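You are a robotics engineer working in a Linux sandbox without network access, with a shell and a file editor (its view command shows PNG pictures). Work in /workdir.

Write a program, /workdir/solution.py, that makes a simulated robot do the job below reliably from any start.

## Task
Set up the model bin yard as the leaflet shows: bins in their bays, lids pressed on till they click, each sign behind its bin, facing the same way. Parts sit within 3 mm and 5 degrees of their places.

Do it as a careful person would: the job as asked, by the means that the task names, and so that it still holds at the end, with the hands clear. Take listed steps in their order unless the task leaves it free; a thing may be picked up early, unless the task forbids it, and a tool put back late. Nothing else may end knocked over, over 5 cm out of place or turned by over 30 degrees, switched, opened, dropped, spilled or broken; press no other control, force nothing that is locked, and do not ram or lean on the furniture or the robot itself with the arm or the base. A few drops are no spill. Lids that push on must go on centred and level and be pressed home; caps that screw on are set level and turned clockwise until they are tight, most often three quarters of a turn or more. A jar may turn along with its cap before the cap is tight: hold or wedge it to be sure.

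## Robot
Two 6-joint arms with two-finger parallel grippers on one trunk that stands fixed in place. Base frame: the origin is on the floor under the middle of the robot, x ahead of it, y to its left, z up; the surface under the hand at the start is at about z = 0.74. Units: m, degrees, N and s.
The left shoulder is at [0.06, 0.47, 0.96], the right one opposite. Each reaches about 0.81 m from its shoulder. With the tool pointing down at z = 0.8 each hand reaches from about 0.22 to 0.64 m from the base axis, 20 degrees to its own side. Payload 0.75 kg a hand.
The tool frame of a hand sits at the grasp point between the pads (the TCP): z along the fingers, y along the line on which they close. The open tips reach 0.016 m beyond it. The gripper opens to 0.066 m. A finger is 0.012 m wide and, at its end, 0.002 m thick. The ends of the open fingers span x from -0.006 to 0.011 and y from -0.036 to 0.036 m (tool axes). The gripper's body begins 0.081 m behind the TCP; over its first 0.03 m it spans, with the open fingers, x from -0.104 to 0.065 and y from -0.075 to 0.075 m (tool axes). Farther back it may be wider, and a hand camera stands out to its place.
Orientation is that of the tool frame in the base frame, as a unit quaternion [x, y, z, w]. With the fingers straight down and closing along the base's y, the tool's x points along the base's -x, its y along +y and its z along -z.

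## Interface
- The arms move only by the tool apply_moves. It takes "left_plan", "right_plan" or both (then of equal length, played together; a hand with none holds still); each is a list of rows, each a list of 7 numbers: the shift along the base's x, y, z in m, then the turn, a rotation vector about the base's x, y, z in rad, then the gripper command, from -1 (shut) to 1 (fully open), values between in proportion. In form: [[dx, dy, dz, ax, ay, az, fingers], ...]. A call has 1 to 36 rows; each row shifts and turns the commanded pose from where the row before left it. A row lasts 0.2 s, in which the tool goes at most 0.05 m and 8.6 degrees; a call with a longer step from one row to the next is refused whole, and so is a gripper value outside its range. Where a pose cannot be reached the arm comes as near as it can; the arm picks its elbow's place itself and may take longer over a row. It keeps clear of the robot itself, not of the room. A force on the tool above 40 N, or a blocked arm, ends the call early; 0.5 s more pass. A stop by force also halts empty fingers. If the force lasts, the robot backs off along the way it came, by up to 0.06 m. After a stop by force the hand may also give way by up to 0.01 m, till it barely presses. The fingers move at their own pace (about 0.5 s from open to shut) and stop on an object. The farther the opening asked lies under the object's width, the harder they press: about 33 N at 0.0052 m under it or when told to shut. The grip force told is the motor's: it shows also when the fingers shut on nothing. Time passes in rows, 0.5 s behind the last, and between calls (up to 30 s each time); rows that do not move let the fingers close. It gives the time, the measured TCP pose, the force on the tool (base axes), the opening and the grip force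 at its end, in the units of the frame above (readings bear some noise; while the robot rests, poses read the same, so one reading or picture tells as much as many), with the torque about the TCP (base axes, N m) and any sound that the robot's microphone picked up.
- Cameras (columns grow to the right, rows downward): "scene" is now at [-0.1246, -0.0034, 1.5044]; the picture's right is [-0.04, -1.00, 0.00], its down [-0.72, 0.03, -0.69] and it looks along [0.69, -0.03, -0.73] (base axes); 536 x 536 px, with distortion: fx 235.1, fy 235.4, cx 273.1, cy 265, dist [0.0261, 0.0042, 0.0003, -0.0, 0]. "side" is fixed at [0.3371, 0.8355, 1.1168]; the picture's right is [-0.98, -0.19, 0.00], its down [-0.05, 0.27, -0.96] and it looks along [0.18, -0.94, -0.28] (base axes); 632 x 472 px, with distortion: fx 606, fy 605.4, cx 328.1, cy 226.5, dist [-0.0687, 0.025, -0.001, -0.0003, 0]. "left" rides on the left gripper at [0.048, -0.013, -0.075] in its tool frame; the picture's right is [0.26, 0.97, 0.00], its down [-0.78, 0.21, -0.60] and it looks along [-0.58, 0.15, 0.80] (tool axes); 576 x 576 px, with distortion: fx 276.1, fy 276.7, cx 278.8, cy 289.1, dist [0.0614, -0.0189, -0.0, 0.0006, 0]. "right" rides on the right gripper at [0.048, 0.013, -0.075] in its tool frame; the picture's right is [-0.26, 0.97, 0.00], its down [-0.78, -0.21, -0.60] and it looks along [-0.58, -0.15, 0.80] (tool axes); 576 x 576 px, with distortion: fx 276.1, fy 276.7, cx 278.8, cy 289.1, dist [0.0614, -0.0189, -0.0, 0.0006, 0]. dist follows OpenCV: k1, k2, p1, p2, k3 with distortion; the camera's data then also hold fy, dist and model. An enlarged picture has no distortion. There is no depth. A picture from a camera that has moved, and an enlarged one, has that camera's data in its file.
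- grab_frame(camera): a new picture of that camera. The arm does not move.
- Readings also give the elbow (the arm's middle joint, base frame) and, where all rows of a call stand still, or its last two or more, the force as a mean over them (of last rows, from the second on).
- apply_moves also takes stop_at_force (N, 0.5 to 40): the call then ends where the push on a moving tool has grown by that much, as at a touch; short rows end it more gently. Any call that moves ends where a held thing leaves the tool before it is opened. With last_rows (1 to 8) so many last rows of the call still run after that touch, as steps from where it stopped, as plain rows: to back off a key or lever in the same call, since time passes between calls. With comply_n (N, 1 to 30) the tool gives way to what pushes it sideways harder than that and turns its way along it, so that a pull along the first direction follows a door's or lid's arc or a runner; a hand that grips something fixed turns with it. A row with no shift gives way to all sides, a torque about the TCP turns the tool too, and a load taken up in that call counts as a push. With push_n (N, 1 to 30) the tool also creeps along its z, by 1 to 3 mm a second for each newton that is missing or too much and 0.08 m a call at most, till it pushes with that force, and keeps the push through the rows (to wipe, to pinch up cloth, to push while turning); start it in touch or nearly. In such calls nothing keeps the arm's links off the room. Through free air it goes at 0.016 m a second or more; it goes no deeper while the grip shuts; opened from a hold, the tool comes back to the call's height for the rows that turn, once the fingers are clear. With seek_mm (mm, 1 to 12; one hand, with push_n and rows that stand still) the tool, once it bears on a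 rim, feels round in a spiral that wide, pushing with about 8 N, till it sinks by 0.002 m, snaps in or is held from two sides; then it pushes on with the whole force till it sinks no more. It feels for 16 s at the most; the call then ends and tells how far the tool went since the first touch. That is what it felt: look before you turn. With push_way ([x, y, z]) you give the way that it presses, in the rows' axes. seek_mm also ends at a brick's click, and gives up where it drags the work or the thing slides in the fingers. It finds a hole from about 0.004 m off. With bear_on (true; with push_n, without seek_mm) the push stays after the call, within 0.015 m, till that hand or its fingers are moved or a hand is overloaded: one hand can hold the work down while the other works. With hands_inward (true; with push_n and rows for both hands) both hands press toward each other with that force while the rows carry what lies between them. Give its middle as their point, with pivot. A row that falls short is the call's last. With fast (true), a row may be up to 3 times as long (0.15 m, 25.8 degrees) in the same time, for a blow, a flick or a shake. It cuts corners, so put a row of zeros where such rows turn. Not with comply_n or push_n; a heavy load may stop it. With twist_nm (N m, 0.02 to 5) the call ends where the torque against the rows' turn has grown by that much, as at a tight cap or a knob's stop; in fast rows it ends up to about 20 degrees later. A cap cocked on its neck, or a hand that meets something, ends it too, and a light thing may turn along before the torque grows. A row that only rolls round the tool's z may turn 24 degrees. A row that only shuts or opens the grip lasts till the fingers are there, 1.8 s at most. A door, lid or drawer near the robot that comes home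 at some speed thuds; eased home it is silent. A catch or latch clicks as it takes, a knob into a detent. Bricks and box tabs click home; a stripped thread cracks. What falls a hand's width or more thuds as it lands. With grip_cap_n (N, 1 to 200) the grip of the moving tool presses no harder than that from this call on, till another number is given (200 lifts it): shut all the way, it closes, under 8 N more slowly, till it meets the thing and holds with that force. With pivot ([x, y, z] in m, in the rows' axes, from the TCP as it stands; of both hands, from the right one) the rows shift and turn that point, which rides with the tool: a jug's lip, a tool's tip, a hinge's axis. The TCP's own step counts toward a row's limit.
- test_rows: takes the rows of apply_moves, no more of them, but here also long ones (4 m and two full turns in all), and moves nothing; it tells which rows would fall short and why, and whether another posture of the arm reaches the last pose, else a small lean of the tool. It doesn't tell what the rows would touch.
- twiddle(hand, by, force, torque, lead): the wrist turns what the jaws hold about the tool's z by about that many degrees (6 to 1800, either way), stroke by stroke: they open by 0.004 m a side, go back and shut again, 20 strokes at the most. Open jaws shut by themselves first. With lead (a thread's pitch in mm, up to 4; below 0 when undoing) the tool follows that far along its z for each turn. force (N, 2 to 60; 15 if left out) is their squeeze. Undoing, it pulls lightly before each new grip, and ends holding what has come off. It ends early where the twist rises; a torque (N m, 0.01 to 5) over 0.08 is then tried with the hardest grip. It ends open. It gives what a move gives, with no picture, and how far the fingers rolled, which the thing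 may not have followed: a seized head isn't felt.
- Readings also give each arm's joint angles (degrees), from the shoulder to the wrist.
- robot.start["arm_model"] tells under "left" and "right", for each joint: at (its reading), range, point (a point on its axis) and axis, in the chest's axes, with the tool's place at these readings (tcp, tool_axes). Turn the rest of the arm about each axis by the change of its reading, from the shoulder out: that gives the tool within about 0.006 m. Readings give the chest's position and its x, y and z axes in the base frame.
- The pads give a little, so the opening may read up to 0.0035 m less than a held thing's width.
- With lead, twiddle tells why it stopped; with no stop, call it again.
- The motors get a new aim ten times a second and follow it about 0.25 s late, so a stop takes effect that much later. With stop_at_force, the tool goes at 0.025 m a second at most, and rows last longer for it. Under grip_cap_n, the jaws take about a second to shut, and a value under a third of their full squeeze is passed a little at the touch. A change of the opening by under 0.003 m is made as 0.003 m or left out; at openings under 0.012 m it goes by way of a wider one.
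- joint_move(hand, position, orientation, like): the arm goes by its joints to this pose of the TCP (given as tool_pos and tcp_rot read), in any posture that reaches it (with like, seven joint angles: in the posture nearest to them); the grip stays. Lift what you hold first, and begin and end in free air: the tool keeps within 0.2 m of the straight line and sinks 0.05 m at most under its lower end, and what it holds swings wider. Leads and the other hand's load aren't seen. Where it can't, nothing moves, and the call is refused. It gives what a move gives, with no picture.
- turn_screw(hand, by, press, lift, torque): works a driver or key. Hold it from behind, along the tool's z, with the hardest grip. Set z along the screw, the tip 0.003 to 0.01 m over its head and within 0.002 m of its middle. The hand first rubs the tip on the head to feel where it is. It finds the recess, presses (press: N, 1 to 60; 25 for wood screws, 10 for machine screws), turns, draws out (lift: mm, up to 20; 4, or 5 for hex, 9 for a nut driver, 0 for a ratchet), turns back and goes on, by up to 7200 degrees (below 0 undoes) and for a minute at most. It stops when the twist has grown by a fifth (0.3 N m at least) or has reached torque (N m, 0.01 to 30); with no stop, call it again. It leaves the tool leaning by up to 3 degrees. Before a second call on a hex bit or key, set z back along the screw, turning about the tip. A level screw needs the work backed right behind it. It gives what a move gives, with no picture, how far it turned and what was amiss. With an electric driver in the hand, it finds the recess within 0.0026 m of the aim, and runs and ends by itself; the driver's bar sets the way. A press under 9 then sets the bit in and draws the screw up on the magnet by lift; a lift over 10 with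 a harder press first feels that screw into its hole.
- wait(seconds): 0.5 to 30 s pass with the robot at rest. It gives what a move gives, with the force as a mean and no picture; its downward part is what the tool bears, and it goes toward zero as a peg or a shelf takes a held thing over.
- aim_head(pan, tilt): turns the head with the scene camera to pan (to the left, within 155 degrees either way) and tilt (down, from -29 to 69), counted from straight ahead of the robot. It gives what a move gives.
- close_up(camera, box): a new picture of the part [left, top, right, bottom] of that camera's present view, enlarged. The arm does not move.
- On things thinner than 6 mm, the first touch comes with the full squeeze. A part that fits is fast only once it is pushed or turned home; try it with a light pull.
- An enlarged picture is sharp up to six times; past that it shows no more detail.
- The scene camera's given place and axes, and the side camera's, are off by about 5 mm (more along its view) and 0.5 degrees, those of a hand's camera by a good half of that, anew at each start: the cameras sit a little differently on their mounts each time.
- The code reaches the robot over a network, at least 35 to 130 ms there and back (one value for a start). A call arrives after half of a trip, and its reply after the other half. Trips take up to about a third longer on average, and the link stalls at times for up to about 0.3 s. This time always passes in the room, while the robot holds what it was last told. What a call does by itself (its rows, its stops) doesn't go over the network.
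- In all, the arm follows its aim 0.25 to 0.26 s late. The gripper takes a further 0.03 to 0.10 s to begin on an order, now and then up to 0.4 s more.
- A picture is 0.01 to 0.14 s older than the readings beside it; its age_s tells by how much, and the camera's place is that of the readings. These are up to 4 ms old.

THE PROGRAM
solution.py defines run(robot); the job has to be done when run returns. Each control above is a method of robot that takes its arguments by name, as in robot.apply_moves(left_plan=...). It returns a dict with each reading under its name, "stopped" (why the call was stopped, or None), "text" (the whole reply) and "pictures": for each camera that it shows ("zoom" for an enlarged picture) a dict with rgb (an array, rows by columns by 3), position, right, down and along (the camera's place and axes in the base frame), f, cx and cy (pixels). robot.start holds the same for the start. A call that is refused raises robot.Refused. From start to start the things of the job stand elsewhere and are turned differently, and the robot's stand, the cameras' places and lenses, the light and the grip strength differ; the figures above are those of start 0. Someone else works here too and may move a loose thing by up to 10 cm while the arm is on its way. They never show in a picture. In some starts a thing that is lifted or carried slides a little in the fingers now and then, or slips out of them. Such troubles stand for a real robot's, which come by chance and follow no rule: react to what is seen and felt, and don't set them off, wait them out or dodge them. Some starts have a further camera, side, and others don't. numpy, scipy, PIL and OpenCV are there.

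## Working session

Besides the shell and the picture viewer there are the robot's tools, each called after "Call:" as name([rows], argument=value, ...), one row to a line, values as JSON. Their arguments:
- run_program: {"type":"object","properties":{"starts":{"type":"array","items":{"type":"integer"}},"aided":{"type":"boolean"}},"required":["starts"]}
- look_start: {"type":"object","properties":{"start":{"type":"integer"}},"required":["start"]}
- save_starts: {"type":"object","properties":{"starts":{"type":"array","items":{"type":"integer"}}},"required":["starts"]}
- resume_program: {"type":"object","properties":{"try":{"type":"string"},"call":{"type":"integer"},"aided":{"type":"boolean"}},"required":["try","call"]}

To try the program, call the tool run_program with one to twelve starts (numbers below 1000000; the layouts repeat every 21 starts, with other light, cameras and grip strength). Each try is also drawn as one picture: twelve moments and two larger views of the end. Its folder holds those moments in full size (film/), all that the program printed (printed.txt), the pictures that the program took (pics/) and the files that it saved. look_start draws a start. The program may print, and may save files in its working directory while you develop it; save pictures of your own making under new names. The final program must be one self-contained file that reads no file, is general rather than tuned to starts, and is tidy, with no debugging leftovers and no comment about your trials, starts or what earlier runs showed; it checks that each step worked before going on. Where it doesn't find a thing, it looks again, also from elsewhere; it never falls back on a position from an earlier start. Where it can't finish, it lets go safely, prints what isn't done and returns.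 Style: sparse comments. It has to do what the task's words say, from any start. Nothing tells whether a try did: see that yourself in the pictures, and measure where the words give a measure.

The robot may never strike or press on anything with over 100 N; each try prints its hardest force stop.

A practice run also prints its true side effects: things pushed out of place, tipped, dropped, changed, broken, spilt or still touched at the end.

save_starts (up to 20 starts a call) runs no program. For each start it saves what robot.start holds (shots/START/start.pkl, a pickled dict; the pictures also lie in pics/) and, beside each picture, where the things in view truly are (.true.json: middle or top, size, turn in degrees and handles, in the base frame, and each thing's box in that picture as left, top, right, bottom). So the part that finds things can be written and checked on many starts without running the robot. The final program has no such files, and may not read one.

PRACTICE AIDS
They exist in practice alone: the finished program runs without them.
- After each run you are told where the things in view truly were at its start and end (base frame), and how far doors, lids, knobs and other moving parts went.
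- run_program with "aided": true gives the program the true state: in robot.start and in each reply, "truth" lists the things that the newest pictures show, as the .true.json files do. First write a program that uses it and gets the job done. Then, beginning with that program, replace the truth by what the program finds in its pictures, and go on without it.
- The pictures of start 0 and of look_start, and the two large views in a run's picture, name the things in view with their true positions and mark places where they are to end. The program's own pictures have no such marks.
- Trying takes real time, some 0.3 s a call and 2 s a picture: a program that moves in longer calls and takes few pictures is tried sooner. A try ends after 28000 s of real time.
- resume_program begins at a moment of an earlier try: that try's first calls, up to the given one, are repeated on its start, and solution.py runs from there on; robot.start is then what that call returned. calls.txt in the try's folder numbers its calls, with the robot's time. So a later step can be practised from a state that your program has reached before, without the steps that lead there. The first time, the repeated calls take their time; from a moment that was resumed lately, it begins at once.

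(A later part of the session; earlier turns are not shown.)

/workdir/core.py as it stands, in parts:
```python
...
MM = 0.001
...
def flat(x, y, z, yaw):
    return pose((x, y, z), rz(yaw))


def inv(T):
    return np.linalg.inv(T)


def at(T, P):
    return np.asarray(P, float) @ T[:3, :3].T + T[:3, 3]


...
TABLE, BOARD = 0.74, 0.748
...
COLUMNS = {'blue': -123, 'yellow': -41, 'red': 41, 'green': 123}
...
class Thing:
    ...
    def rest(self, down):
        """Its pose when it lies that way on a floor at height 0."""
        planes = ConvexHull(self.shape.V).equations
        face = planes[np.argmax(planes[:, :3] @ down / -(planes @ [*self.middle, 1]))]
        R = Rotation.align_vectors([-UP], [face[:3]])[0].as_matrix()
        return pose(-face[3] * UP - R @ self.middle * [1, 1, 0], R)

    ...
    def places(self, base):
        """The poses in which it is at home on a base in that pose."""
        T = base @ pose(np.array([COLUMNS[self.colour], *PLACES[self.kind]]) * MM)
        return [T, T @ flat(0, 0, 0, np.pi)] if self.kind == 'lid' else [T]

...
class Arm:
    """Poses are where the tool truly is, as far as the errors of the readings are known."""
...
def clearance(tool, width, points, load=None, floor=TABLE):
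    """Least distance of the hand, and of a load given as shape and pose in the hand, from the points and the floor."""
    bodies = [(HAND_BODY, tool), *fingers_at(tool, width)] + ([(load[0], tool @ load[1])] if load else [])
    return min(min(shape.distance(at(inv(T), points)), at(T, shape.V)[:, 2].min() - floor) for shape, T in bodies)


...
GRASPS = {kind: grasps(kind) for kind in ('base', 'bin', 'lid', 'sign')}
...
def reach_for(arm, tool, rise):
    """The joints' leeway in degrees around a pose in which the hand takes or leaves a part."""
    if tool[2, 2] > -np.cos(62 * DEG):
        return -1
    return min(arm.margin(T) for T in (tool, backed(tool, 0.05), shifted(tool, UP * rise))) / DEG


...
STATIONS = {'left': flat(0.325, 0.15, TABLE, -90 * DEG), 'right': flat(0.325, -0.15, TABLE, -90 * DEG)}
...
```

```bash
cd /workdir && n=$(grep -n "DROP red sign" runs/032_start5/trace.txt | cut -d: -f1); tail -n +$n runs/032_start5/trace.txt | grep "DROP\|TAKE\|grip\|TROUBLE\|PLACED\|LEFT\|DRAW\|survey red sign" | cut -c1-170 | head -40; tail -n +$n runs/032_start5/trace.txt | grep -c TAKE; tail -n +$n runs/032_start5/trace.txt | sed -n 600,630p | cut -c1-170
```

```text
[408 625s] DROP red sign 1 12 [ 0.633 -0.299  0.806]
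[409 626s] TROUBLE the red sign was dropped on purpose 
[418 635s] survey red sign 0.45 
[418 635s] survey red sign 0.45 
[418 635s] TAKE green sign True 22.586718812760687 [ 0.     0.342 -0.94 ] 0.045
[426 651s] grip green sign 0.045 [-0.5  0.6 -0.1 -0.3 -0.3 -0.1]
[454 684s] PLACED green sign True [0. 0. 0. 0. 0. 0.]
[454 684s] TAKE blue sign True 18.41410276711182 [ 0.     0.423 -0.906] 0.045
[463 696s] grip blue sign 0.045 [ 1.9  0.7  3.9  0.1 -0.3  0.1]
[481 718s] PLACED blue sign True [0. 0. 0. 0. 0. 0.]
[483 721s] survey red sign 0.82 err[  1.   -2.3 -12.8] yaw -4.5 tilt 90.0/102
[483 721s] TAKE red sign False -inf [-0. -1. -0.] 0.045
[490 737s] grip red sign 0.045 [ 0.7 -0.6  0.8 -0.1 -0.1 -0.2]
[499 749s] LEFT red sign err[1.8 0.7 0. ] yaw 0.1 tilt 90.1/90
[499 749s] TAKE red sign False -inf [-0. -1. -0.] 0.045
[507 765s] grip red sign 0.045 [-0.8 -0.1 -0.1  0.1  0.2  0.1]
[516 775s] LEFT red sign err[1.7 1.8 0.4] yaw 0.4 tilt 90.2/90
[516 775s] TAKE red sign False -inf [-0. -1. -0.] 0.045
[522 787s] grip red sign 0.045 [-0.   0.5  0.2 -0.2  0.1 -0.1]
[532 798s] LEFT red sign err[1.1 1.2 0.1] yaw -0.1 tilt 90.0/90
[532 798s] TAKE red sign False -inf [-0. -1. -0.] 0.045
[540 812s] grip red sign 0.045 [-3.  -0.7 -0.3 -0.   0.4  0.1]
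[548 821s] LEFT red sign err[1.5 1.4 0.3] yaw 0.1 tilt 90.0/90
[548 821s] TAKE red sign False -inf [-0. -1. -0.] 0.045
[556 835s] grip red sign 0.045 [ 0.6 -0.8  1.   0.2 -0.3 -0.2]
[564 844s] LEFT red sign err[0.8 1.3 0.1] yaw 0.6 tilt 90.0/90
[564 844s] TAKE red sign False -inf [-0. -1. -0.] 0.045
[572 859s] grip red sign 0.045 [-0.6  1.5 -0.6  0.3  0.   0.2]
[580 867s] LEFT red sign err[1.2 1.2 0.3] yaw -0.3 tilt 90.1/90
[580 867s] TAKE red sign False -inf [-0. -1. -0.] 0.045
[588 882s] grip red sign 0.045 [ 0.3  0.7 -0.   0.   0.1  0.2]
[597 892s] LEFT red sign err[0.8 1.1 0.2] yaw 0.5 tilt 90.0/90
[597 892s] TAKE red sign False -inf [-0. -1. -0.] 0.045
[605 906s] grip red sign 0.045 [-1.7  0.5 -1.5  0.4  0.4  0.4]
[616 918s] LEFT red sign err[1.2 1.  0.6] yaw 0.1 tilt 90.6/90
[616 918s] TAKE red sign False -inf [-0. -1. -0.] 0.045
[623 931s] grip red sign 0.045 [-2.2 -0.4  0.1  0.2  0.2 -0.1]
[634 944s] LEFT red sign err[0.7 1.7 0.2] yaw 0.1 tilt 90.0/90
[634 944s] TAKE red sign False -inf [-0. -1. -0.] 0.045
[642 958s] grip red sign 0.045 [-1.2 -0.3 -0.6 -0.   0.3 -0.2]
439
[1091 1579s]     -> err[1.4 1.4 0.5] yaw 0.5 tilt 89.9/90
[1093 1580s]    red sign 0.85 108 0.95 [-0.   0.   0.   0.2  0.   0.1]
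[1093 1580s]     -> err[ 1.3  1.3 -0.1] yaw 0.2 tilt 89.7/90
[1097 1586s] LEFT red sign err[1.5 1.5 0. ] yaw 0.7 tilt 89.9/90
[1104 1590s] find base 0.92
[1106 1594s]   base right 0.94 519 [ 0.   0.1 -0.2 -0.   0.   0. ]
[1106 1594s]     -> err[0.6 2.  0. ] yaw 0.5 tilt 0.0/0 [ 0.1 -0.3  0.6  0.1 -1.4  2.7]
[1106 1594s] mend 0.9626168224299065 618 [ 0.266  0.006  0.098  0.006  0.017 -0.018]
[1106 1594s] check blue bin 0.78
[1106 1594s] check yellow bin 0.77
[1106 1594s] check red bin 0.8
[1106 1594s] check green bin 0.78
[1106 1594s] check blue lid 0.96
[1106 1594s] check yellow lid 0.97
[1106 1594s] check red lid 0.98
[1106 1594s] check green lid 0.94
[1106 1594s] check blue sign 0.73
[1106 1594s] check yellow sign 0.64
[1106 1594s] check red sign 0.92
[1106 1594s] check green sign 0.77
[1106 1594s] TAKE red sign False -inf [-0. -1. -0.] 0.045
[1109 1605s]    red sign 1.0 108 0.93 [-0.  -0.2 -0.3 -0.3  0.1 -0.2]
[1109 1605s]    red sign 0.69 108 0.47 [-0.  -0.2 -0.3 -0.3  0.1 -0.2]
[1109 1605s]     -> err[ 1.5  1.1 -0.4] yaw 0.8 tilt 89.8/90
[1111 1607s]    red sign 1.0 121 0.94 [ 0.1 -0.   0.4 -0.1 -0.   0.2]
[1111 1607s]    red sign 0.69 121 0.5 [ 0.1 -0.   0.4 -0.1 -0.   0.2]
[1111 1607s]     -> err[ 1.7  1.2 -0. ] yaw 1.2 tilt 89.8/90
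[1113 1610s] grip red sign 0.045 [-0.5 -0.3  0.3 -0.1  0.1  0.1]
[1115 1612s]    red sign 0.77 97 0.95 [-0.4 -0.1 -0.2  0.6 -0.2  0.1]
[1115 1612s]     -> err[1.3 0.7 0.5] yaw -0.2 tilt 90.2/90
[1117 1616s]    red sign 0.94 119 0.94 [0.  0.  0.  0.1 0.  0. ]
```

```bash
cd /workdir && cat > t/lying.py <<'EOF'
import numpy as np, itertools
from core import *
class R: start={s+k:v for s in('left','right') for k,v in (('_tcp_rot',[0,1,0,0]),('_tool_pos',[0.35,0.3 if s=='left' else -0.3,1.0]),('_gripper_width',0.066),('_ft_force',[0,0,0]))}
arms={s:Arm(R,s) for s in('left','right')}
base=Thing('base','brown'); parts=[Thing(k,c) for k in('bin','lid','sign') for c in COLUMNS]
side='right'; arm=arms[side]; base.T=STATIONS[side]
for p in parts: p.T=p.places(base.T)[0]
def pts(part,upto): return np.vstack([at(t.T,t.skin) for t in [base]+parts[:upto] if t is not part])
if __name__=='__main__':
  for part in parts[8:]:
    points=pts(part,12); goal=part.places(base.T)[0]
    ok=[]
    for g in GRASPS['sign']:
        z=g.T[:3,2]
        if abs(z[1])>0.6:
            T=goal@inv(g.in_hand)
            r=reach_for(arm,T,0.045); c=clearance(T,g.width+0.01,points)/MM
            lying=[round(clearance(flat(0.4,-0.5,TABLE,0)@rest@g.T,g.opening,np.zeros((0,3)),floor=TABLE)/MM) for rest in part.rests[1:3]]
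            if abs(z[0])<0.01 and z[2]<-0.1: print(part.name,z.round(2),g.T[:3,0].round(2),'reach',round(r,1),'clear',round(c,1),lying)
EOF
./py -m t.lying 2>&1 | grep "red sign\|blue sign\|Error"; cat py
```

```text
blue sign [-0.   -0.64 -0.77] [-0.   -0.77  0.64] reach -24.7 clear 16.8 [-199, -2]
blue sign [ 0.    0.64 -0.77] [-0.   -0.77 -0.64] reach 30.4 clear 7.9 [-18, -193]
blue sign [ 0.   0.6 -0.8] [-0.  -0.8 -0.6] reach 30.4 clear 6.4 [-25, -184]
blue sign [-0.   -0.87 -0.5 ] [-0.   -0.5   0.87] reach -24.7 clear 21.5 [-248, 3]
blue sign [-0.   -0.79 -0.62] [-0.   -0.62  0.79] reach -24.7 clear 20.7 [-233, 2]
blue sign [-0.   -0.71 -0.71] [-0.   -0.71  0.71] reach -24.7 clear 20.0 [-216, 2]
blue sign [ 0.    0.71 -0.71] [-0.   -0.71 -0.71] reach 30.6 clear 15.1 [-2, -211]
blue sign [ 0.    0.79 -0.62] [-0.   -0.62 -0.79] reach 29.5 clear 13.8 [2, -228]
blue sign [ 0.    0.87 -0.5 ] [-0.   -0.5  -0.87] reach 27.4 clear 3.8 [3, -244]
blue sign [-0.    0.64 -0.77] [-0.    0.77  0.64] reach 31.6 clear 16.8 [-2, -199]
blue sign [ 0.   -0.64 -0.77] [-0.    0.77 -0.64] reach -24.7 clear 7.9 [-193, -18]
blue sign [ 0.  -0.6 -0.8] [-0.   0.8 -0.6] reach -24.7 clear 6.4 [-184, -25]
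blue sign [-0.    0.87 -0.5 ] [-0.    0.5   0.87] reach 28.4 clear 19.9 [3, -248]
blue sign [-0.    0.79 -0.62] [-0.    0.62  0.79] reach 30.5 clear 20.6 [2, -233]
blue sign [-0.    0.71 -0.71] [-0.    0.71  0.71] reach 31.7 clear 20.0 [2, -216]
blue sign [ 0.   -0.71 -0.71] [-0.    0.71 -0.71] reach -24.7 clear 15.1 [-211, -2]
blue sign [ 0.   -0.79 -0.62] [-0.    0.62 -0.79] reach -24.7 clear 18.9 [-229, 2]
blue sign [ 0.   -0.87 -0.5 ] [-0.    0.5  -0.87] reach -24.7 clear 23.1 [-244, 3]
red sign [-0.   -0.64 -0.77] [-0.   -0.77  0.64] reach 3.3 clear 16.8 [-199, -2]
red sign [ 0.    0.64 -0.77] [-0.   -0.77 -0.64] reach 22.2 clear 7.9 [-18, -193]
red sign [ 0.   0.6 -0.8] [-0.  -0.8 -0.6] reach 21.6 clear 6.4 [-25, -184]
red sign [-0.   -0.87 -0.5 ] [-0.   -0.5   0.87] reach -24.7 clear 21.5 [-248, 3]
red sign [-0.   -0.79 -0.62] [-0.   -0.62  0.79] reach -24.7 clear 20.7 [-233, 2]
red sign [-0.   -0.71 -0.71] [-0.   -0.71  0.71] reach -4.9 clear 20.0 [-216, 2]
red sign [ 0.    0.71 -0.71] [-0.   -0.71 -0.71] reach 24.8 clear 15.1 [-2, -211]
red sign [ 0.    0.79 -0.62] [-0.   -0.62 -0.79] reach 29.6 clear 13.8 [2, -228]
red sign [ 0.    0.87 -0.5 ] [-0.   -0.5  -0.87] reach 21.1 clear 3.8 [3, -244]
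red sign [-0.    0.64 -0.77] [-0.    0.77  0.64] reach 23.3 clear 16.5 [-2, -199]
red sign [ 0.   -0.64 -0.77] [-0.    0.77 -0.64] reach 5.9 clear 7.9 [-193, -18]
red sign [ 0.  -0.6 -0.8] [-0.   0.8 -0.6] reach 9.6 clear 6.4 [-184, -25]
red sign [-0.    0.87 -0.5 ] [-0.    0.5   0.87] reach 35.1 clear 19.9 [3, -248]
red sign [-0.    0.79 -0.62] [-0.    0.62  0.79] reach 30.2 clear 20.6 [2, -233]
red sign [-0.    0.71 -0.71] [-0.    0.71  0.71] reach 25.7 clear 20.0 [2, -216]
red sign [ 0.   -0.71 -0.71] [-0.    0.71 -0.71] reach -2.1 clear 15.1 [-211, -2]
red sign [ 0.   -0.79 -0.62] [-0.    0.62 -0.79] reach -13.2 clear 18.9 [-229, 2]
red sign [ 0.   -0.87 -0.5 ] [-0.    0.5  -0.87] reach -24.7 clear 23.1 [-244, 3]
#!/bin/sh
cd /workdir; python3 build.py; OMP_NUM_THREADS=1 OPENBLAS_NUM_THREADS=1 PYTHONPATH=/workdir:$PYTHONPATH exec python3 "$@"
```

```bash
cd /workdir && for s in 8 18; do echo == $s; n=$(grep -n "DROP" runs/032_start$s/trace.txt | head -1 | cut -d: -f1); tail -n +$n runs/032_start$s/trace.txt | grep "DROP\|TAKE\|grip\|TROUBLE\|PLACED\|LEFT\|DRAW\|survey .* bin" | cut -c1-170 | head -24; done
```

```text
== 8
[183 329s] DROP blue bin 20 30 [0.411 0.245 0.903]
[184 330s] TROUBLE the blue bin was dropped on purpose 
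[191 337s] survey blue bin 0.5 err[-34.   -4.4  11.1] yaw 177.0 tilt 0.1/86
[191 337s] survey red bin 0.77 err[-4.6  7.9 -1.3] yaw 0.4 tilt 0.2/0
[191 337s] survey blue bin 0.77 err[-5.9  7.4 -0.1] yaw 0.3 tilt 85.8/86
[191 337s] TAKE blue bin True 9.023009103213875 [-0.    -0.5   -0.866] 0.047
[194 353s] TAKE blue bin True 9.108566593526875 [-0.    -0.423 -0.906] 0.047
[200 363s] grip blue bin 0.0464 [-0.8  0.8 -0.2 -0.  -0.1  0.2]
[212 378s] PLACED blue bin True [0. 0. 0. 0. 0. 0.]
[212 378s] TAKE red bin True 8.381352860705405 [ 0.139 -0.557 -0.819] 0.04933333333333334
[215 383s] TAKE red bin True -1.759755445304691 [ 0.207 -0.611 -0.764] 0.04942670329642684
[217 387s] DRAW red bin left [-0.069  0.04   0.   ] [ 0.574 -0.289 -0.766] err[31.9 22.9  6.4] yaw 2.1 tilt 0.9/0
[240 460s] survey red bin 0.04 
[240 460s] survey red bin 0.04 
[242 466s] survey red bin 0.37 
[244 475s] survey red bin 0.44 
[246 480s] survey red bin 0.41 
[248 485s] survey red bin 0.37 
[250 492s] survey red bin 0.44 
[252 497s] survey red bin 0.23 
[254 505s] survey red bin 0.5 err[  83.9   21.8 -161. ] yaw 92.1 tilt 0.0/14
[254 505s] TAKE red bin True 10.128253874067518 [ 0.     0.574 -0.819] 0.047
[257 522s] TROUBLE the red bin is not where it was 
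[269 544s] survey red bin 0.58 err[ 67.3  30.1 -58.1] yaw -174.3 tilt 0.0/86
== 18
[155 232s] DROP yellow bin 13 19 [0.355 0.215 0.894]
[156 233s] TROUBLE the yellow bin was dropped on purpose 
[163 240s] survey yellow bin 0.61 err[-6.3 -4.6  1. ] yaw 2.7 tilt 0.1/86
[163 240s] survey yellow bin 0.89 err[ 5.1  0.2 -9.7] yaw 0.1 tilt 86.1/86
[163 240s] TAKE yellow bin True 0.4845517154654253 [ 0.18  -0.5   -0.847] 0.049
[171 266s] TROUBLE the yellow bin is not where it was 
[180 279s] survey yellow bin 0.61 err[-6.6 -4.6  1. ] yaw 2.9 tilt 0.1/86
[180 279s] survey yellow bin 0.87 err[ 0.  -1.9 -2.5] yaw 0.4 tilt 85.0/86
[180 279s] TAKE yellow bin True 6.099153754302829 [ 0.17  -0.574 -0.801] 0.049
[195 306s] TROUBLE the hand does not settle before the yellow bin 
[204 318s] TAKE yellow bin True 1.2581389099295226 [ 0.126 -0.423 -0.897] 0.04833333333333334
[206 326s] TROUBLE the yellow bin is not where it was 
[215 340s] survey yellow bin 0.6 err[-6.1 -4.7  1. ] yaw 2.8 tilt 0.1/86
[215 340s] survey yellow bin 0.88 err[ 0.4 -2.  -2.5] yaw 0.4 tilt 85.1/86
[215 340s] TAKE yellow bin True -1.8601201932756029 [ 0.17  -0.574 -0.801] 0.049
[230 368s] TROUBLE the hand does not settle before the yellow bin 
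[239 380s] TAKE yellow bin True -5.10197863277065 [ 0.207 -0.611 -0.764] 0.04942670329642684
[254 401s] TROUBLE the hand does not settle before the yellow bin 
[263 412s] TAKE yellow bin True -5.661062124088321 [ 0.126 -0.423 -0.897] 0.04833333333333334
[265 420s] TROUBLE the yellow bin is not where it was 
[274 434s] survey yellow bin 0.6 err[-6.2 -4.7  0.9] yaw 2.9 tilt 0.1/86
[274 434s] survey yellow bin 0.88 err[ 0.3 -2.  -2.5] yaw 0.4 tilt 85.1/86
[274 434s] TAKE yellow bin True -12.269992423909214 [ 0.17  -0.574 -0.801] 0.049
[289 461s] TROUBLE the hand does not settle before the yellow bin 
```

```bash
cd /workdir && n=$(grep -n "PLACED blue bin" runs/032_start8/trace.txt | head -1 | cut -d: -f1); tail -n +$n runs/032_start8/trace.txt | head -60 | cut -c1-150; ./py t/rep.py 032_start8 used 215 217 220 222
```

```text
[212 378s] PLACED blue bin True [0. 0. 0. 0. 0. 0.]
[212 378s] TAKE red bin True 8.381352860705405 [ 0.139 -0.557 -0.819] 0.04933333333333334
[215 383s]    red bin 0.22 31 0.54 [22.3 20.1 12.9  1.1 -0.4 11.7]
[215 383s]    red bin 0.31 45 0.51 [22.8 20.1 13.   1.   0.2  4.5]
[215 383s]    red bin 0.31 38 0.55 [23.2 19.7 11.7  0.  -0.1  1.6]
[215 383s]    red bin 0.22 28 0.57 [29.4 10.7  7.8 -0.3  0.1  0.6]
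[215 383s]    red bin 0.75 89 0.77 [40.4 12.7  6.9  0.7 -0.4  2.1]
[215 383s]    red bin 0.5 60 0.71 [40.5 12.9  7.2 -0.5 -0.2  1.3]
[215 383s]    red bin 0.38 45 0.68 [27.9 18.5  9.9 -2.8 -7.4 19.9]
[215 383s]    red bin 0.59 63 0.79 [42.  11.9  6.6 -0.4 -0.9  1.3]
[215 383s]     -> err[31.8 21.7  5.6] yaw 2.5 tilt 0.7/0
[215 383s] TAKE red bin True -1.759755445304691 [ 0.207 -0.611 -0.764] 0.04942670329642684
[217 387s]    red bin 0.74 115 0.8 [ 6.  -2.9  0.8  0.1 -0.2 -2.4]
[217 387s]    red bin 0.55 89 0.75 [ 6.9 -3.8  0.5 -0.6 -0.8 -0. ]
[217 387s]    red bin 0.68 92 0.77 [ 6.5 -3.6  0.6  0.  -0.6 -2.5]
[217 387s]    red bin 0.62 94 0.82 [ 8.  -4.5  0.1 -0.9 -0.5 -2.9]
[217 387s]     -> err[31.9 22.9  6.4] yaw 2.1 tilt 0.9/0
[217 387s] DRAW red bin left [-0.069  0.04   0.   ] [ 0.574 -0.289 -0.766] err[31.9 22.9  6.4] yaw 2.1 tilt 0.9/0
[220 418s]    red bin 0.64 101 0.73 [-1.5  1.7 -1.7  0.1 -0.   4.5]
[220 418s]    red bin 0.46 71 0.67 [-2.3  2.5 -0.6 -0.8  0.1  3.6]
[220 418s]    red bin 0.5 72 0.67 [-0.4  1.5 -2.2  0.1 -0.6  4.7]
[220 418s]    red bin 0.52 74 0.72 [-1.1  2.3 -1.3 -0.7 -0.3  3.8]
[220 418s]     -> err[32.2 24.5  4.7] yaw 2.6 tilt 1.0/0
[220 418s]    red bin 0.64 101 0.73 [-1.4  1.7 -1.7  0.1 -0.1  4.5]
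[220 418s]    red bin 0.45 69 0.67 [-2.3  2.5 -0.6 -0.9  0.1  3.6]
[220 418s]    red bin 0.51 73 0.67 [-0.2  1.4 -2.3  0.1 -0.7  4.7]
[220 418s]    red bin 0.54 76 0.72 [-1.   2.2 -1.3 -0.9 -0.5  4. ]
[220 418s]     -> err[32.2 24.5  4.7] yaw 2.6 tilt 1.0/0
[222 422s]    red bin 0.63 111 0.75 [0.3 0.3 0.1 0.  0.1 0.2]
[222 422s]    red bin 0.46 79 0.69 [-0.4  1.2  1.2 -0.6 -0.  -0.6]
[222 422s]    red bin 0.48 79 0.68 [ 1.2  0.2 -0.3  0.1 -0.4  0.5]
[222 422s]    red bin 0.51 81 0.73 [ 0.1  1.   1.  -0.8 -0.2 -0.3]
[222 422s]     -> err[32.4 24.8  4.9] yaw 2.7 tilt 1.0/0
[222 422s]    red bin 0.63 111 0.75 [0.3 0.3 0.1 0.  0.1 0.2]
[222 422s]    red bin 0.42 71 0.68 [-0.9  1.2  1.6 -0.9  0.2 -0.7]
[222 422s]    red bin 0.48 79 0.68 [ 1.3  0.2 -0.3  0.1 -0.5  0.4]
[222 422s]    red bin 0.49 78 0.73 [ 0.2  0.9  1.  -1.  -0.3 -0.3]
[222 422s]     -> err[32.4 24.8  4.9] yaw 2.7 tilt 1.0/0
[224 427s] touched [ 1.8  0.7 -5.4  0.2 -0.6  0. ] [-4.5  2.1  5.8]
[225 432s] drawn [  2.6  -1.6 -31.6   0.   -0.4   0.3] [ 7.2 -5.2  1.9]
[232 442s] find base 0.82
[234 446s]   base left 0.57 176 [33.2  0.5  0.3  0.  -0.   2.3]
[236 450s]   base left 0.47 193 [30.1  3.3  0.1 -0.  -0.   1.8]
[238 456s]   base left 0.42 135 [ 34.2 -18.5   0.    0.   -0.    2.4]
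[240 460s]   base left 0.7 347 [35.3  3.   0.2 -0.   0.   2.1]
[240 460s]     -> err[28.   5.9  0. ] yaw 2.2 tilt 0.0/0 [ 2.8 -1.4 -1.2 -1.3 -1.4 -0.9]
[240 460s] mend 0.31456043956043955 229 [-13.558   1.41   13.83    0.204   1.572  -0.676]
[240 460s] check blue bin 0.52
[240 460s] check yellow bin 0.55
[240 460s] check red bin 0.0
[240 460s] refit 0.0 err[ 310.2   68.8 -100.1] yaw 20.7 tilt 1.0/6
[240 460s] check green bin 0.54
[240 460s] check blue lid 0.93
[240 460s] check yellow lid 0.88
[240 460s] check red lid 0.9
[240 460s] check green lid 0.94
[240 460s] check blue sign 0.79
[240 460s] check yellow sign 0.69
[240 460s] refit 0.78 err[-1.9  5.7 -1.3] yaw 0.1 tilt 0.2/0
[240 460s] check red sign 0.84
the base slipped out
the blue bin was dropped on purpose
done
```

View /tmp/m.png

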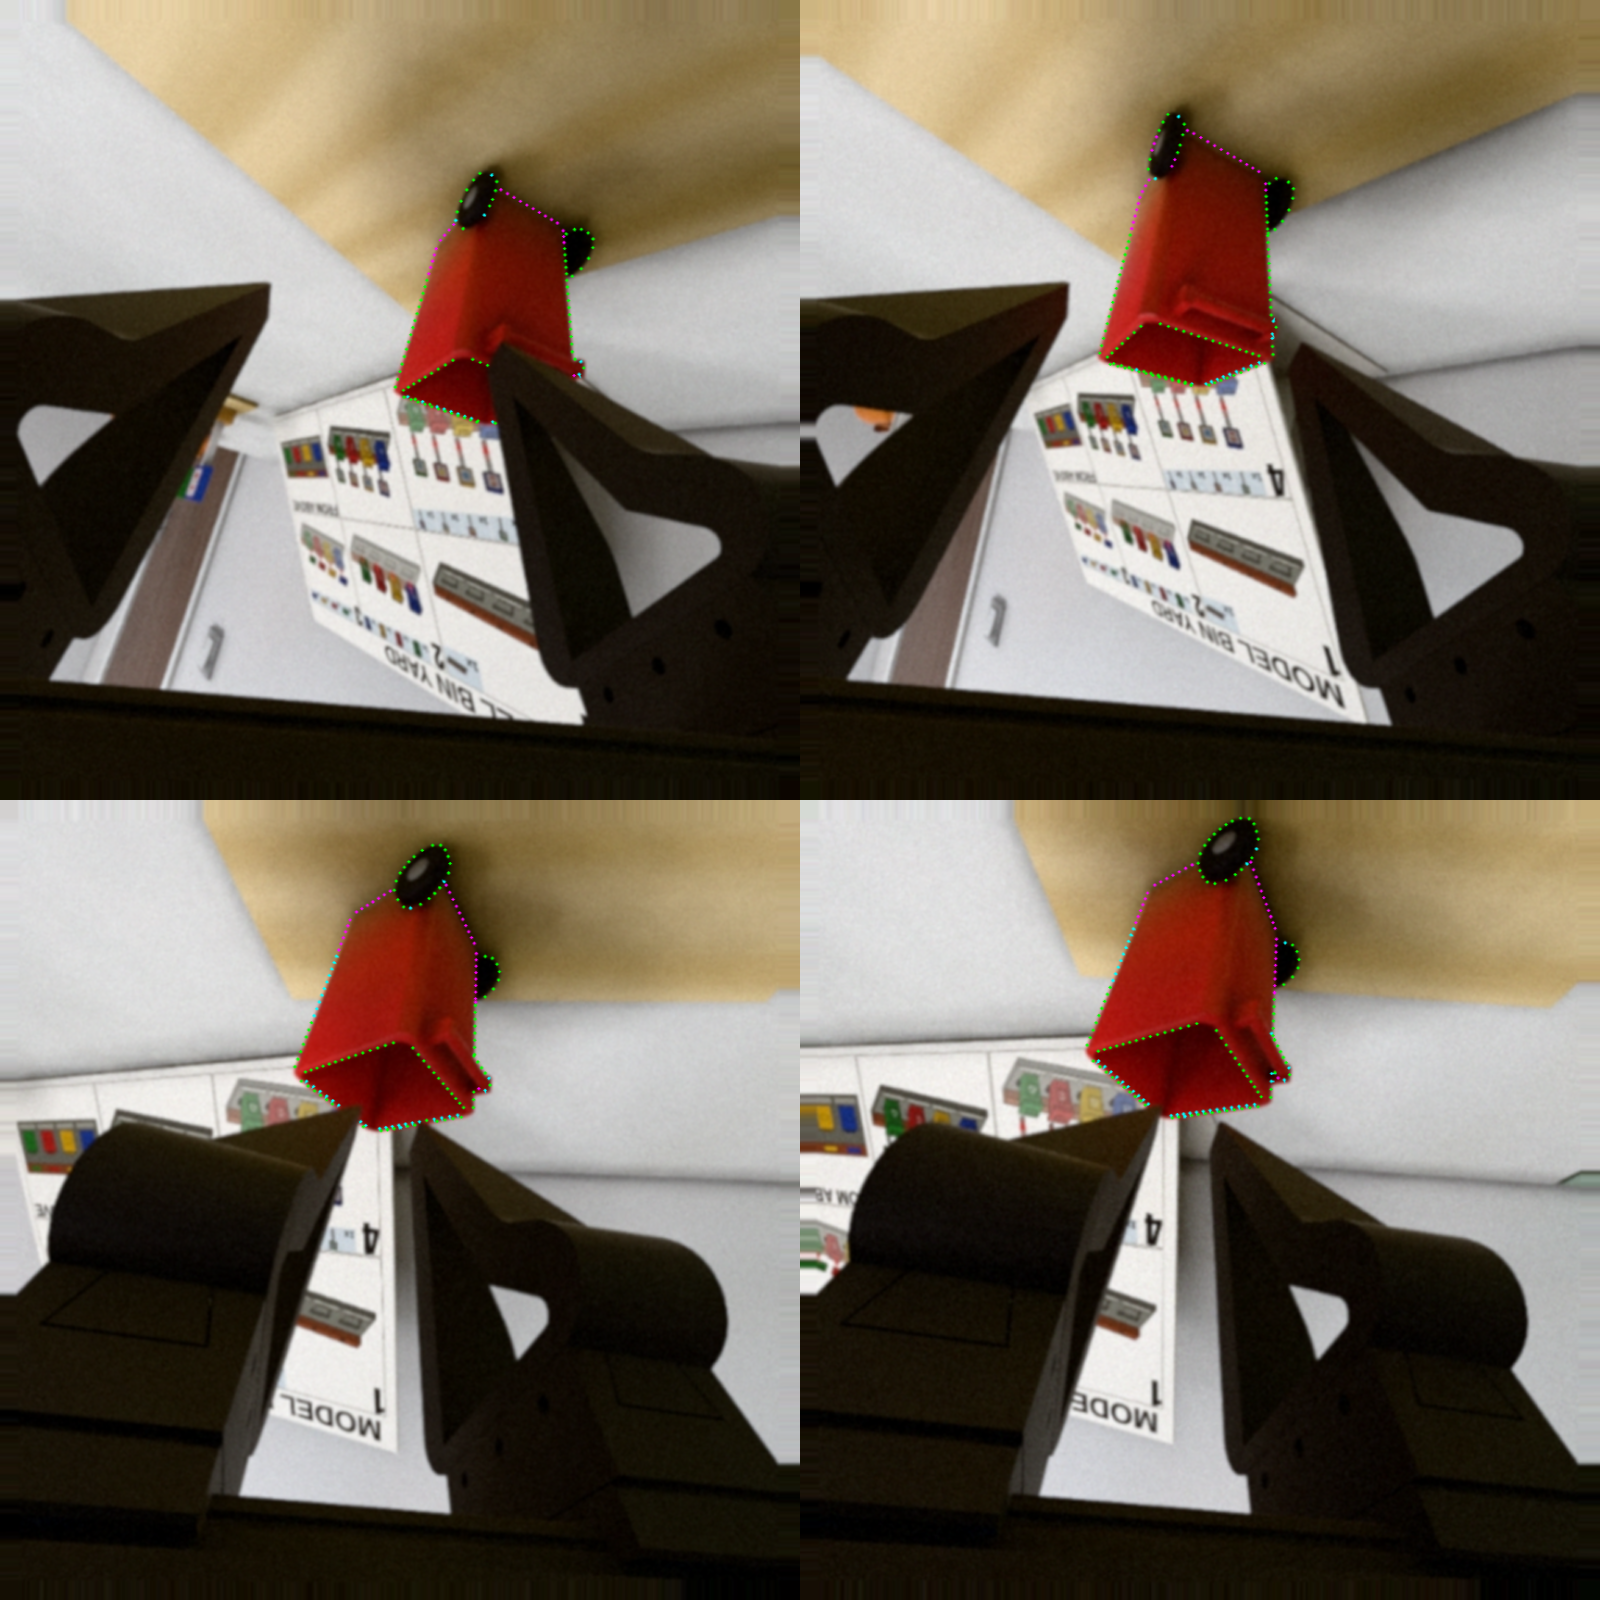

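```bash
cd /workdir && grep -B1 "^\[[0-9]* [0-9]*s\]     -> .*\] *$\|^\[[0-9]* [0-9]*s\]     -> .*/0 \[" runs/032_start8/trace.txt | grep -v "^--" | paste - - | grep "base left" | awk -F'\t' '{print substr($1,1,75) "|" substr($2,18,90)}' | head -50; grep -n "mend" runs/032_start8/trace.txt | head -3
```

```text
[43 79s]   base left 0.7 441 [-43.    9.2 -10.4   1.8   2.6  -3.2]|rr[63.6 10.2  0. ] yaw 2.5 tilt 0.0/0 [ 1.3 -0.1 -1.   1.8 -2.2 -4.7]
[45 82s]   base left 0.77 362 [-0.9 -7.3 -6.4  1.1  0.9 -0.4]|rr[59.6  2.1  0. ] yaw 1.4 tilt 0.0/0 [ 2.3 -0.3 -1.3 -1.  -1.6 -1.9]
[47 86s]   base left 0.94 634 [-28.6   8.    3.8   0.7  -1.5   2.2]|rr[36.2 10.8  0. ] yaw 2.6 tilt 0.0/0 [ 2.8 -0.1 -1.1 -2.3 -3.4 -0.5]
[51 96s]   base left 0.97 589 [ 1.4  1.5  0.2 -2.  -1.3 -1.3]|rr[40.9 16.3  0. ] yaw 1.4 tilt 0.0/0 [ 3.6 -0.4 -1.  -2.3 -3.2  0.9]
[53 98s]   base left 0.99 643 [ 0.2  0.6  0.3 -0.1 -0.3  0.2]|rr[40.  17.1  0. ] yaw 1.5 tilt 0.0/0 [ 3.5 -0.4 -0.8 -2.3 -3.4  0.8]
[70 121s]   base left 0.79 274 [ 20.1 -19.1   0.7  -0.3  -0.   -4.2]|err[49.   4.9  0. ] yaw -0.3 tilt 0.0/0 [ 3.5 -0.3 -1.  -2.2 -3.4  0.6]
[72 127s]   base left 0.96 410 [-10.8  11.1   1.6   0.4  -0.5   2.5]|err[39.1 16.9  0. ] yaw 2.2 tilt 0.0/0 [ 3.3  0.  -1.  -2.3 -3.8  0.3]
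[74 129s]   base left 0.96 345 [-0.4  0.1  1.   0.3 -0.3  0.1]|err[37.8 16.9  0. ] yaw 2.2 tilt 0.0/0 [ 3.3  0.2 -0.9 -2.4 -4.   0.2]
[98 157s]   base left 0.86 515 [  1.6 -20.6   4.3   0.2   0.   -4.7]|err[31.8  5.8  0. ] yaw 2.5 tilt 0.0/0 [ 3.5 -0.9  0.2 -2.4 -4.2  0.6]
[100 162s]   base left 0.98 556 [ 2.6  5.4  0.2 -0.6 -0.5  0.1]| err[32.5 10.   0. ] yaw 3.0 tilt 0.0/0 [ 3.2 -1.2 -0.  -2.4 -3.6 -0.1]
[102 163s]   base left 0.98 493 [ 0.   0.8  0.8 -0.2 -0.3  0. ]| err[32.2  9.6  0. ] yaw 3.1 tilt 0.0/0 [ 3.1 -1.3 -0.4 -2.3 -3.2 -0.3]
[114 176s]   base left 0.87 528 [-3.2 -4.6  1.7  0.  -0.  -0.4]| err[27.   6.7  0. ] yaw 2.5 tilt 0.0/0 [ 3.1 -1.6  0.  -2.4 -3.2 -0.3]
[116 177s]   base left 0.87 558 [ 0.1 -0.1  0.9 -0.  -0.   0.1]| err[26.8  6.9  0. ] yaw 2.5 tilt 0.0/0 [ 3.1 -1.8  0.1 -2.4 -3.1 -0.3]
[118 181s]   base left 0.84 488 [ 5.4 -0.5  0.4  0.2 -0.5  0.4]| err[32.8  5.4  0. ] yaw 2.9 tilt 0.0/0 [ 3.  -1.5  0.  -2.2 -3.  -0.5]
[120 187s]   base left 0.98 682 [-8.7  2.3 -2.3 -0.1  0.3 -0.3]| err[25.9  6.2  0. ] yaw 2.4 tilt 0.0/0 [ 2.9 -1.  -0.3 -1.9 -2.8 -0.6]
[135 220s]   base left 0.91 461 [ 1.3  1.4 -1.6 -0.2  0.  -0.1]| err[26.7  7.4  0. ] yaw 2.5 tilt 0.0/0 [ 2.9 -1.2 -0.5 -1.8 -2.5 -0.7]
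[137 222s]   base left 0.94 442 [ 0.8  0.5 -0.9 -0.   0.1  0. ]| err[27.3  7.7  0. ] yaw 2.5 tilt 0.0/0 [ 2.9 -1.2 -0.4 -1.7 -2.5 -0.8]
[140 225s]   base left 0.9 415 [ 0.4  0.6 -0.9  0.   0.1 -0. ]| err[27.7  8.   0. ] yaw 2.4 tilt 0.0/0 [ 2.8 -1.3 -0.4 -1.7 -2.5 -0.8]
[143 227s]   base left 0.97 558 [-0.4 -0.4 -1.   0.   0.1 -0.1]| err[27.8  7.7  0. ] yaw 2.4 tilt 0.0/0 [ 2.8 -1.2 -0.4 -1.6 -2.4 -0.8]
[160 297s]   base left 0.92 507 [-0.3 -0.4  1.2 -0.2 -0.3  0.2]| err[27.7  7.2  0. ] yaw 2.5 tilt 0.0/0 [ 2.8 -1.5 -0.7 -1.6 -2.  -0.8]
[163 300s]   base left 0.94 341 [ 0.3  0.3  0.9 -0.1 -0.3  0.1]| err[27.9  7.   0. ] yaw 2.5 tilt 0.0/0 [ 2.8 -1.7 -1.  -1.5 -1.7 -0.9]
[166 303s]   base left 0.95 274 [ 0.7  0.4  0.5 -0.1 -0.2  0.1]| err[28.3  7.   0. ] yaw 2.6 tilt 0.0/0 [ 2.8 -1.8 -1.1 -1.5 -1.6 -0.9]
[169 305s]   base left 0.93 553 [-0.4 -0.5  0.7 -0.  -0.1 -0.1]| err[28.1  6.7  0. ] yaw 2.5 tilt 0.0/0 [ 2.8 -1.8 -1.1 -1.5 -1.5 -0.9]
[191 337s]   base left 0.87 495 [33.1  0.7  0.6 -0.1 -0.   2.3]| err[28.3  6.1  0. ] yaw 2.5 tilt 0.0/0 [ 2.8 -1.8 -1.  -1.5 -1.5 -0.9]
[204 371s]   base left 0.91 197 [ 1.9  1.2  0.8  0.  -0.1 -0.1]| err[29.   6.9  0. ] yaw 2.3 tilt 0.0/0 [ 2.8 -1.7 -1.  -1.4 -1.6 -0.9]
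[206 372s]   base left 0.96 305 [ 0.5  0.2  1.1  0.1 -0.1  0.1]| err[29.7  6.9  0. ] yaw 2.3 tilt 0.0/0 [ 2.8 -1.6 -1.1 -1.4 -1.5 -0.9]
[209 375s]   base left 0.96 334 [ 0.3  0.4  1.1  0.1 -0.2  0.1]| err[30.2  6.8  0. ] yaw 2.3 tilt 0.0/0 [ 2.8 -1.5 -1.2 -1.3 -1.4 -0.9]
[212 378s]   base left 0.93 356 [ 0.1 -0.   0.4 -0.  -0.   0.1]| err[30.4  6.8  0. ] yaw 2.4 tilt 0.0/0 [ 2.8 -1.5 -1.2 -1.3 -1.4 -0.9]
[240 460s]   base left 0.7 347 [35.3  3.   0.2 -0.   0.   2.1]| err[28.   5.9  0. ] yaw 2.2 tilt 0.0/0 [ 2.8 -1.4 -1.2 -1.3 -1.4 -0.9]
[269 544s]   base left 0.84 391 [30.   4.1  0.5 -0.1 -0.1  2.1]| err[28.9  5.9  0. ] yaw 2.2 tilt 0.0/0 [ 2.8 -1.4 -1.1 -1.3 -1.4 -0.9]
[280 568s]   base left 0.77 447 [-0.4  0.4  0.2  0.  -0.   0.4]| err[29.2  6.3  0. ] yaw 2.4 tilt 0.0/0 [ 2.8 -1.4 -1.1 -1.3 -1.4 -0.9]
[292 641s]   base left 0.76 334 [-0.2 -0.4  0.2  0.   0.   0.1]| err[29.1  5.9  0. ] yaw 2.4 tilt 0.0/0 [ 2.8 -1.4 -1.1 -1.3 -1.4 -0.9]
[301 680s]   base left 0.78 376 [-0.3  0.2  0.1  0.  -0.  -0. ]| err[28.8  6.2  0. ] yaw 2.4 tilt 0.0/0 [ 2.8 -1.5 -1.1 -1.3 -1.5 -0.9]
[310 719s]   base left 0.8 415 [-0.   0.1  0.2  0.  -0.   0. ]| err[28.8  6.3  0. ] yaw 2.4 tilt 0.0/0 [ 2.8 -1.5 -1.1 -1.3 -1.5 -0.9]
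[319 758s]   base left 0.8 447 [ 0.  -0.2  0.1  0.  -0.  -0. ]| err[28.8  6.1  0. ] yaw 2.4 tilt 0.0/0 [ 2.8 -1.5 -1.1 -1.3 -1.5 -0.9]
[328 797s]   base left 0.81 455 [ 0.   0.1  0.2  0.  -0.   0. ]| err[28.9  6.3  0. ] yaw 2.4 tilt 0.0/0 [ 2.8 -1.5 -1.1 -1.3 -1.5 -0.9]
[337 836s]   base left 0.81 455 [-0.2 -0.1  0.3  0.  -0.   0. ]| err[28.7  6.2  0. ] yaw 2.5 tilt 0.0/0 [ 2.8 -1.5 -1.  -1.3 -1.5 -0.9]
[346 874s]   base left 0.82 460 [ 0.   0.1  0.   0.  -0.  -0.1]| err[28.6  6.3  0. ] yaw 2.4 tilt 0.0/0 [ 2.8 -1.5 -1.  -1.3 -1.5 -0.9]
[355 912s]   base left 0.81 455 [-0.1 -0.   0.2 -0.  -0.  -0. ]| err[28.4  6.3  0. ] yaw 2.4 tilt 0.0/0 [ 2.8 -1.5 -1.  -1.3 -1.5 -0.9]
[364 951s]   base left 0.83 468 [ 0.4  0.   0.1  0.  -0.   0. ]| err[28.8  6.4  0. ] yaw 2.4 tilt 0.0/0 [ 2.8 -1.5 -1.  -1.3 -1.5 -0.9]
[373 989s]   base left 0.8 450 [-0.2 -0.1  0.1  0.  -0.  -0. ]| err[28.7  6.3  0. ] yaw 2.4 tilt 0.0/0 [ 2.8 -1.5 -1.  -1.3 -1.5 -0.9]
8:[12 17s] mend 0.9978835978835979 943 [ 5.183 -2.021  0.816 -0.154  0.397 -0.52 ]
235:[191 337s] mend 0.354978354978355 246 [ 12.347  10.344 -38.564   1.322   1.46   -1.33 ]
341:[240 460s] mend 0.31456043956043955 229 [-13.558   1.41   13.83    0.204   1.572  -0.676]
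```

```bash
cd /workdir && sed -n 36,60p runs/032_start8/trace.txt | cut -c1-170; ./py t/rep.py 032_start8 used 41 43 45 47
```

```text
[38 67s]   base right 0.29 157 [-1.1 30.   0.2  0.1 -0.1 -3.1]
[40 71s]   base right 0.8 318 [65.1 28.5  0.1  0.1  0.  -8.5]
[40 71s]     -> err[78.2 -6.3  0. ] yaw 0.4 tilt 0.0/0 [-0.8  0.  -0.4  3.7  0.7 -3.5]
[40 71s] base off [-247.156  228.301    0.       0.       0.     -80.434]
[40 71s] slide left [-60.     58.     25.333] [ 0.574 -0.    -0.819] 12 37
[43 79s]   base left 0.7 441 [-43.    9.2 -10.4   1.8   2.6  -3.2]
[43 79s]     -> err[63.6 10.2  0. ] yaw 2.5 tilt 0.0/0 [ 1.3 -0.1 -1.   1.8 -2.2 -4.7]
[45 82s]   base left 0.77 362 [-0.9 -7.3 -6.4  1.1  0.9 -0.4]
[45 82s]     -> err[59.6  2.1  0. ] yaw 1.4 tilt 0.0/0 [ 2.3 -0.3 -1.3 -1.  -1.6 -1.9]
[47 86s]   base left 0.94 634 [-28.6   8.    3.8   0.7  -1.5   2.2]
[47 86s]     -> err[36.2 10.8  0. ] yaw 2.6 tilt 0.0/0 [ 2.8 -0.1 -1.1 -2.3 -3.4 -0.5]
[51 96s]   base left 0.97 589 [ 1.4  1.5  0.2 -2.  -1.3 -1.3]
[51 96s]     -> err[40.9 16.3  0. ] yaw 1.4 tilt 0.0/0 [ 3.6 -0.4 -1.  -2.3 -3.2  0.9]
[53 98s]   base left 0.99 643 [ 0.2  0.6  0.3 -0.1 -0.3  0.2]
[53 98s]     -> err[40.  17.1  0. ] yaw 1.5 tilt 0.0/0 [ 3.5 -0.4 -0.8 -2.3 -3.4  0.8]
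[56 102s] grip base 0.0278 [-1.5 -2.   0.4  0.1 -0.2 -0.6]
[59 106s]   track 0.88 0 err[41.4 19.6  0. ] yaw 1.6 tilt 0.0/0 0.0278 [ 13.6 -16.5 -12.2] [ 1.4  2.5  1.1 -0.4 -1.   0.7]
[61 108s]   track 0.88 0 err[40.8 18.4  0. ] yaw 1.0 tilt 0.0/0 0.028 [ 10.7 -14.  -14.2] [ 2.4  1.7 -1.2  0.8 -0.5  1.6]
[63 109s]   track 0.84 24 err[40.8 18.2  0. ] yaw 1.7 tilt 0.0/0 0.03 [ 10.5  -9.1 -13.5] [10.1  4.2 -4.7  1.9 -1.3  5.9]
[65 111s]   track 0.85 24 err[42.5 18.1  0. ] yaw 1.8 tilt 0.0/0 0.0308 [  8.7  -8.9 -13.1] [ 2.2  1.3 -2.1  1.  -0.5  1.1]
[70 121s]   base left 0.79 274 [ 20.1 -19.1   0.7  -0.3  -0.   -4.2]
[70 121s]     -> err[49.   4.9  0. ] yaw -0.3 tilt 0.0/0 [ 3.5 -0.3 -1.  -2.2 -3.4  0.6]
[70 121s] base off [-172.021  215.068    0.       0.       0.     -63.672]
[70 121s] slide left [-20.  58.  25.] [ 0.5    0.    -0.866] 29 29
[72 127s]   base left 0.96 410 [-10.8  11.1   1.6   0.4  -0.5   2.5]
the base slipped out
done
```

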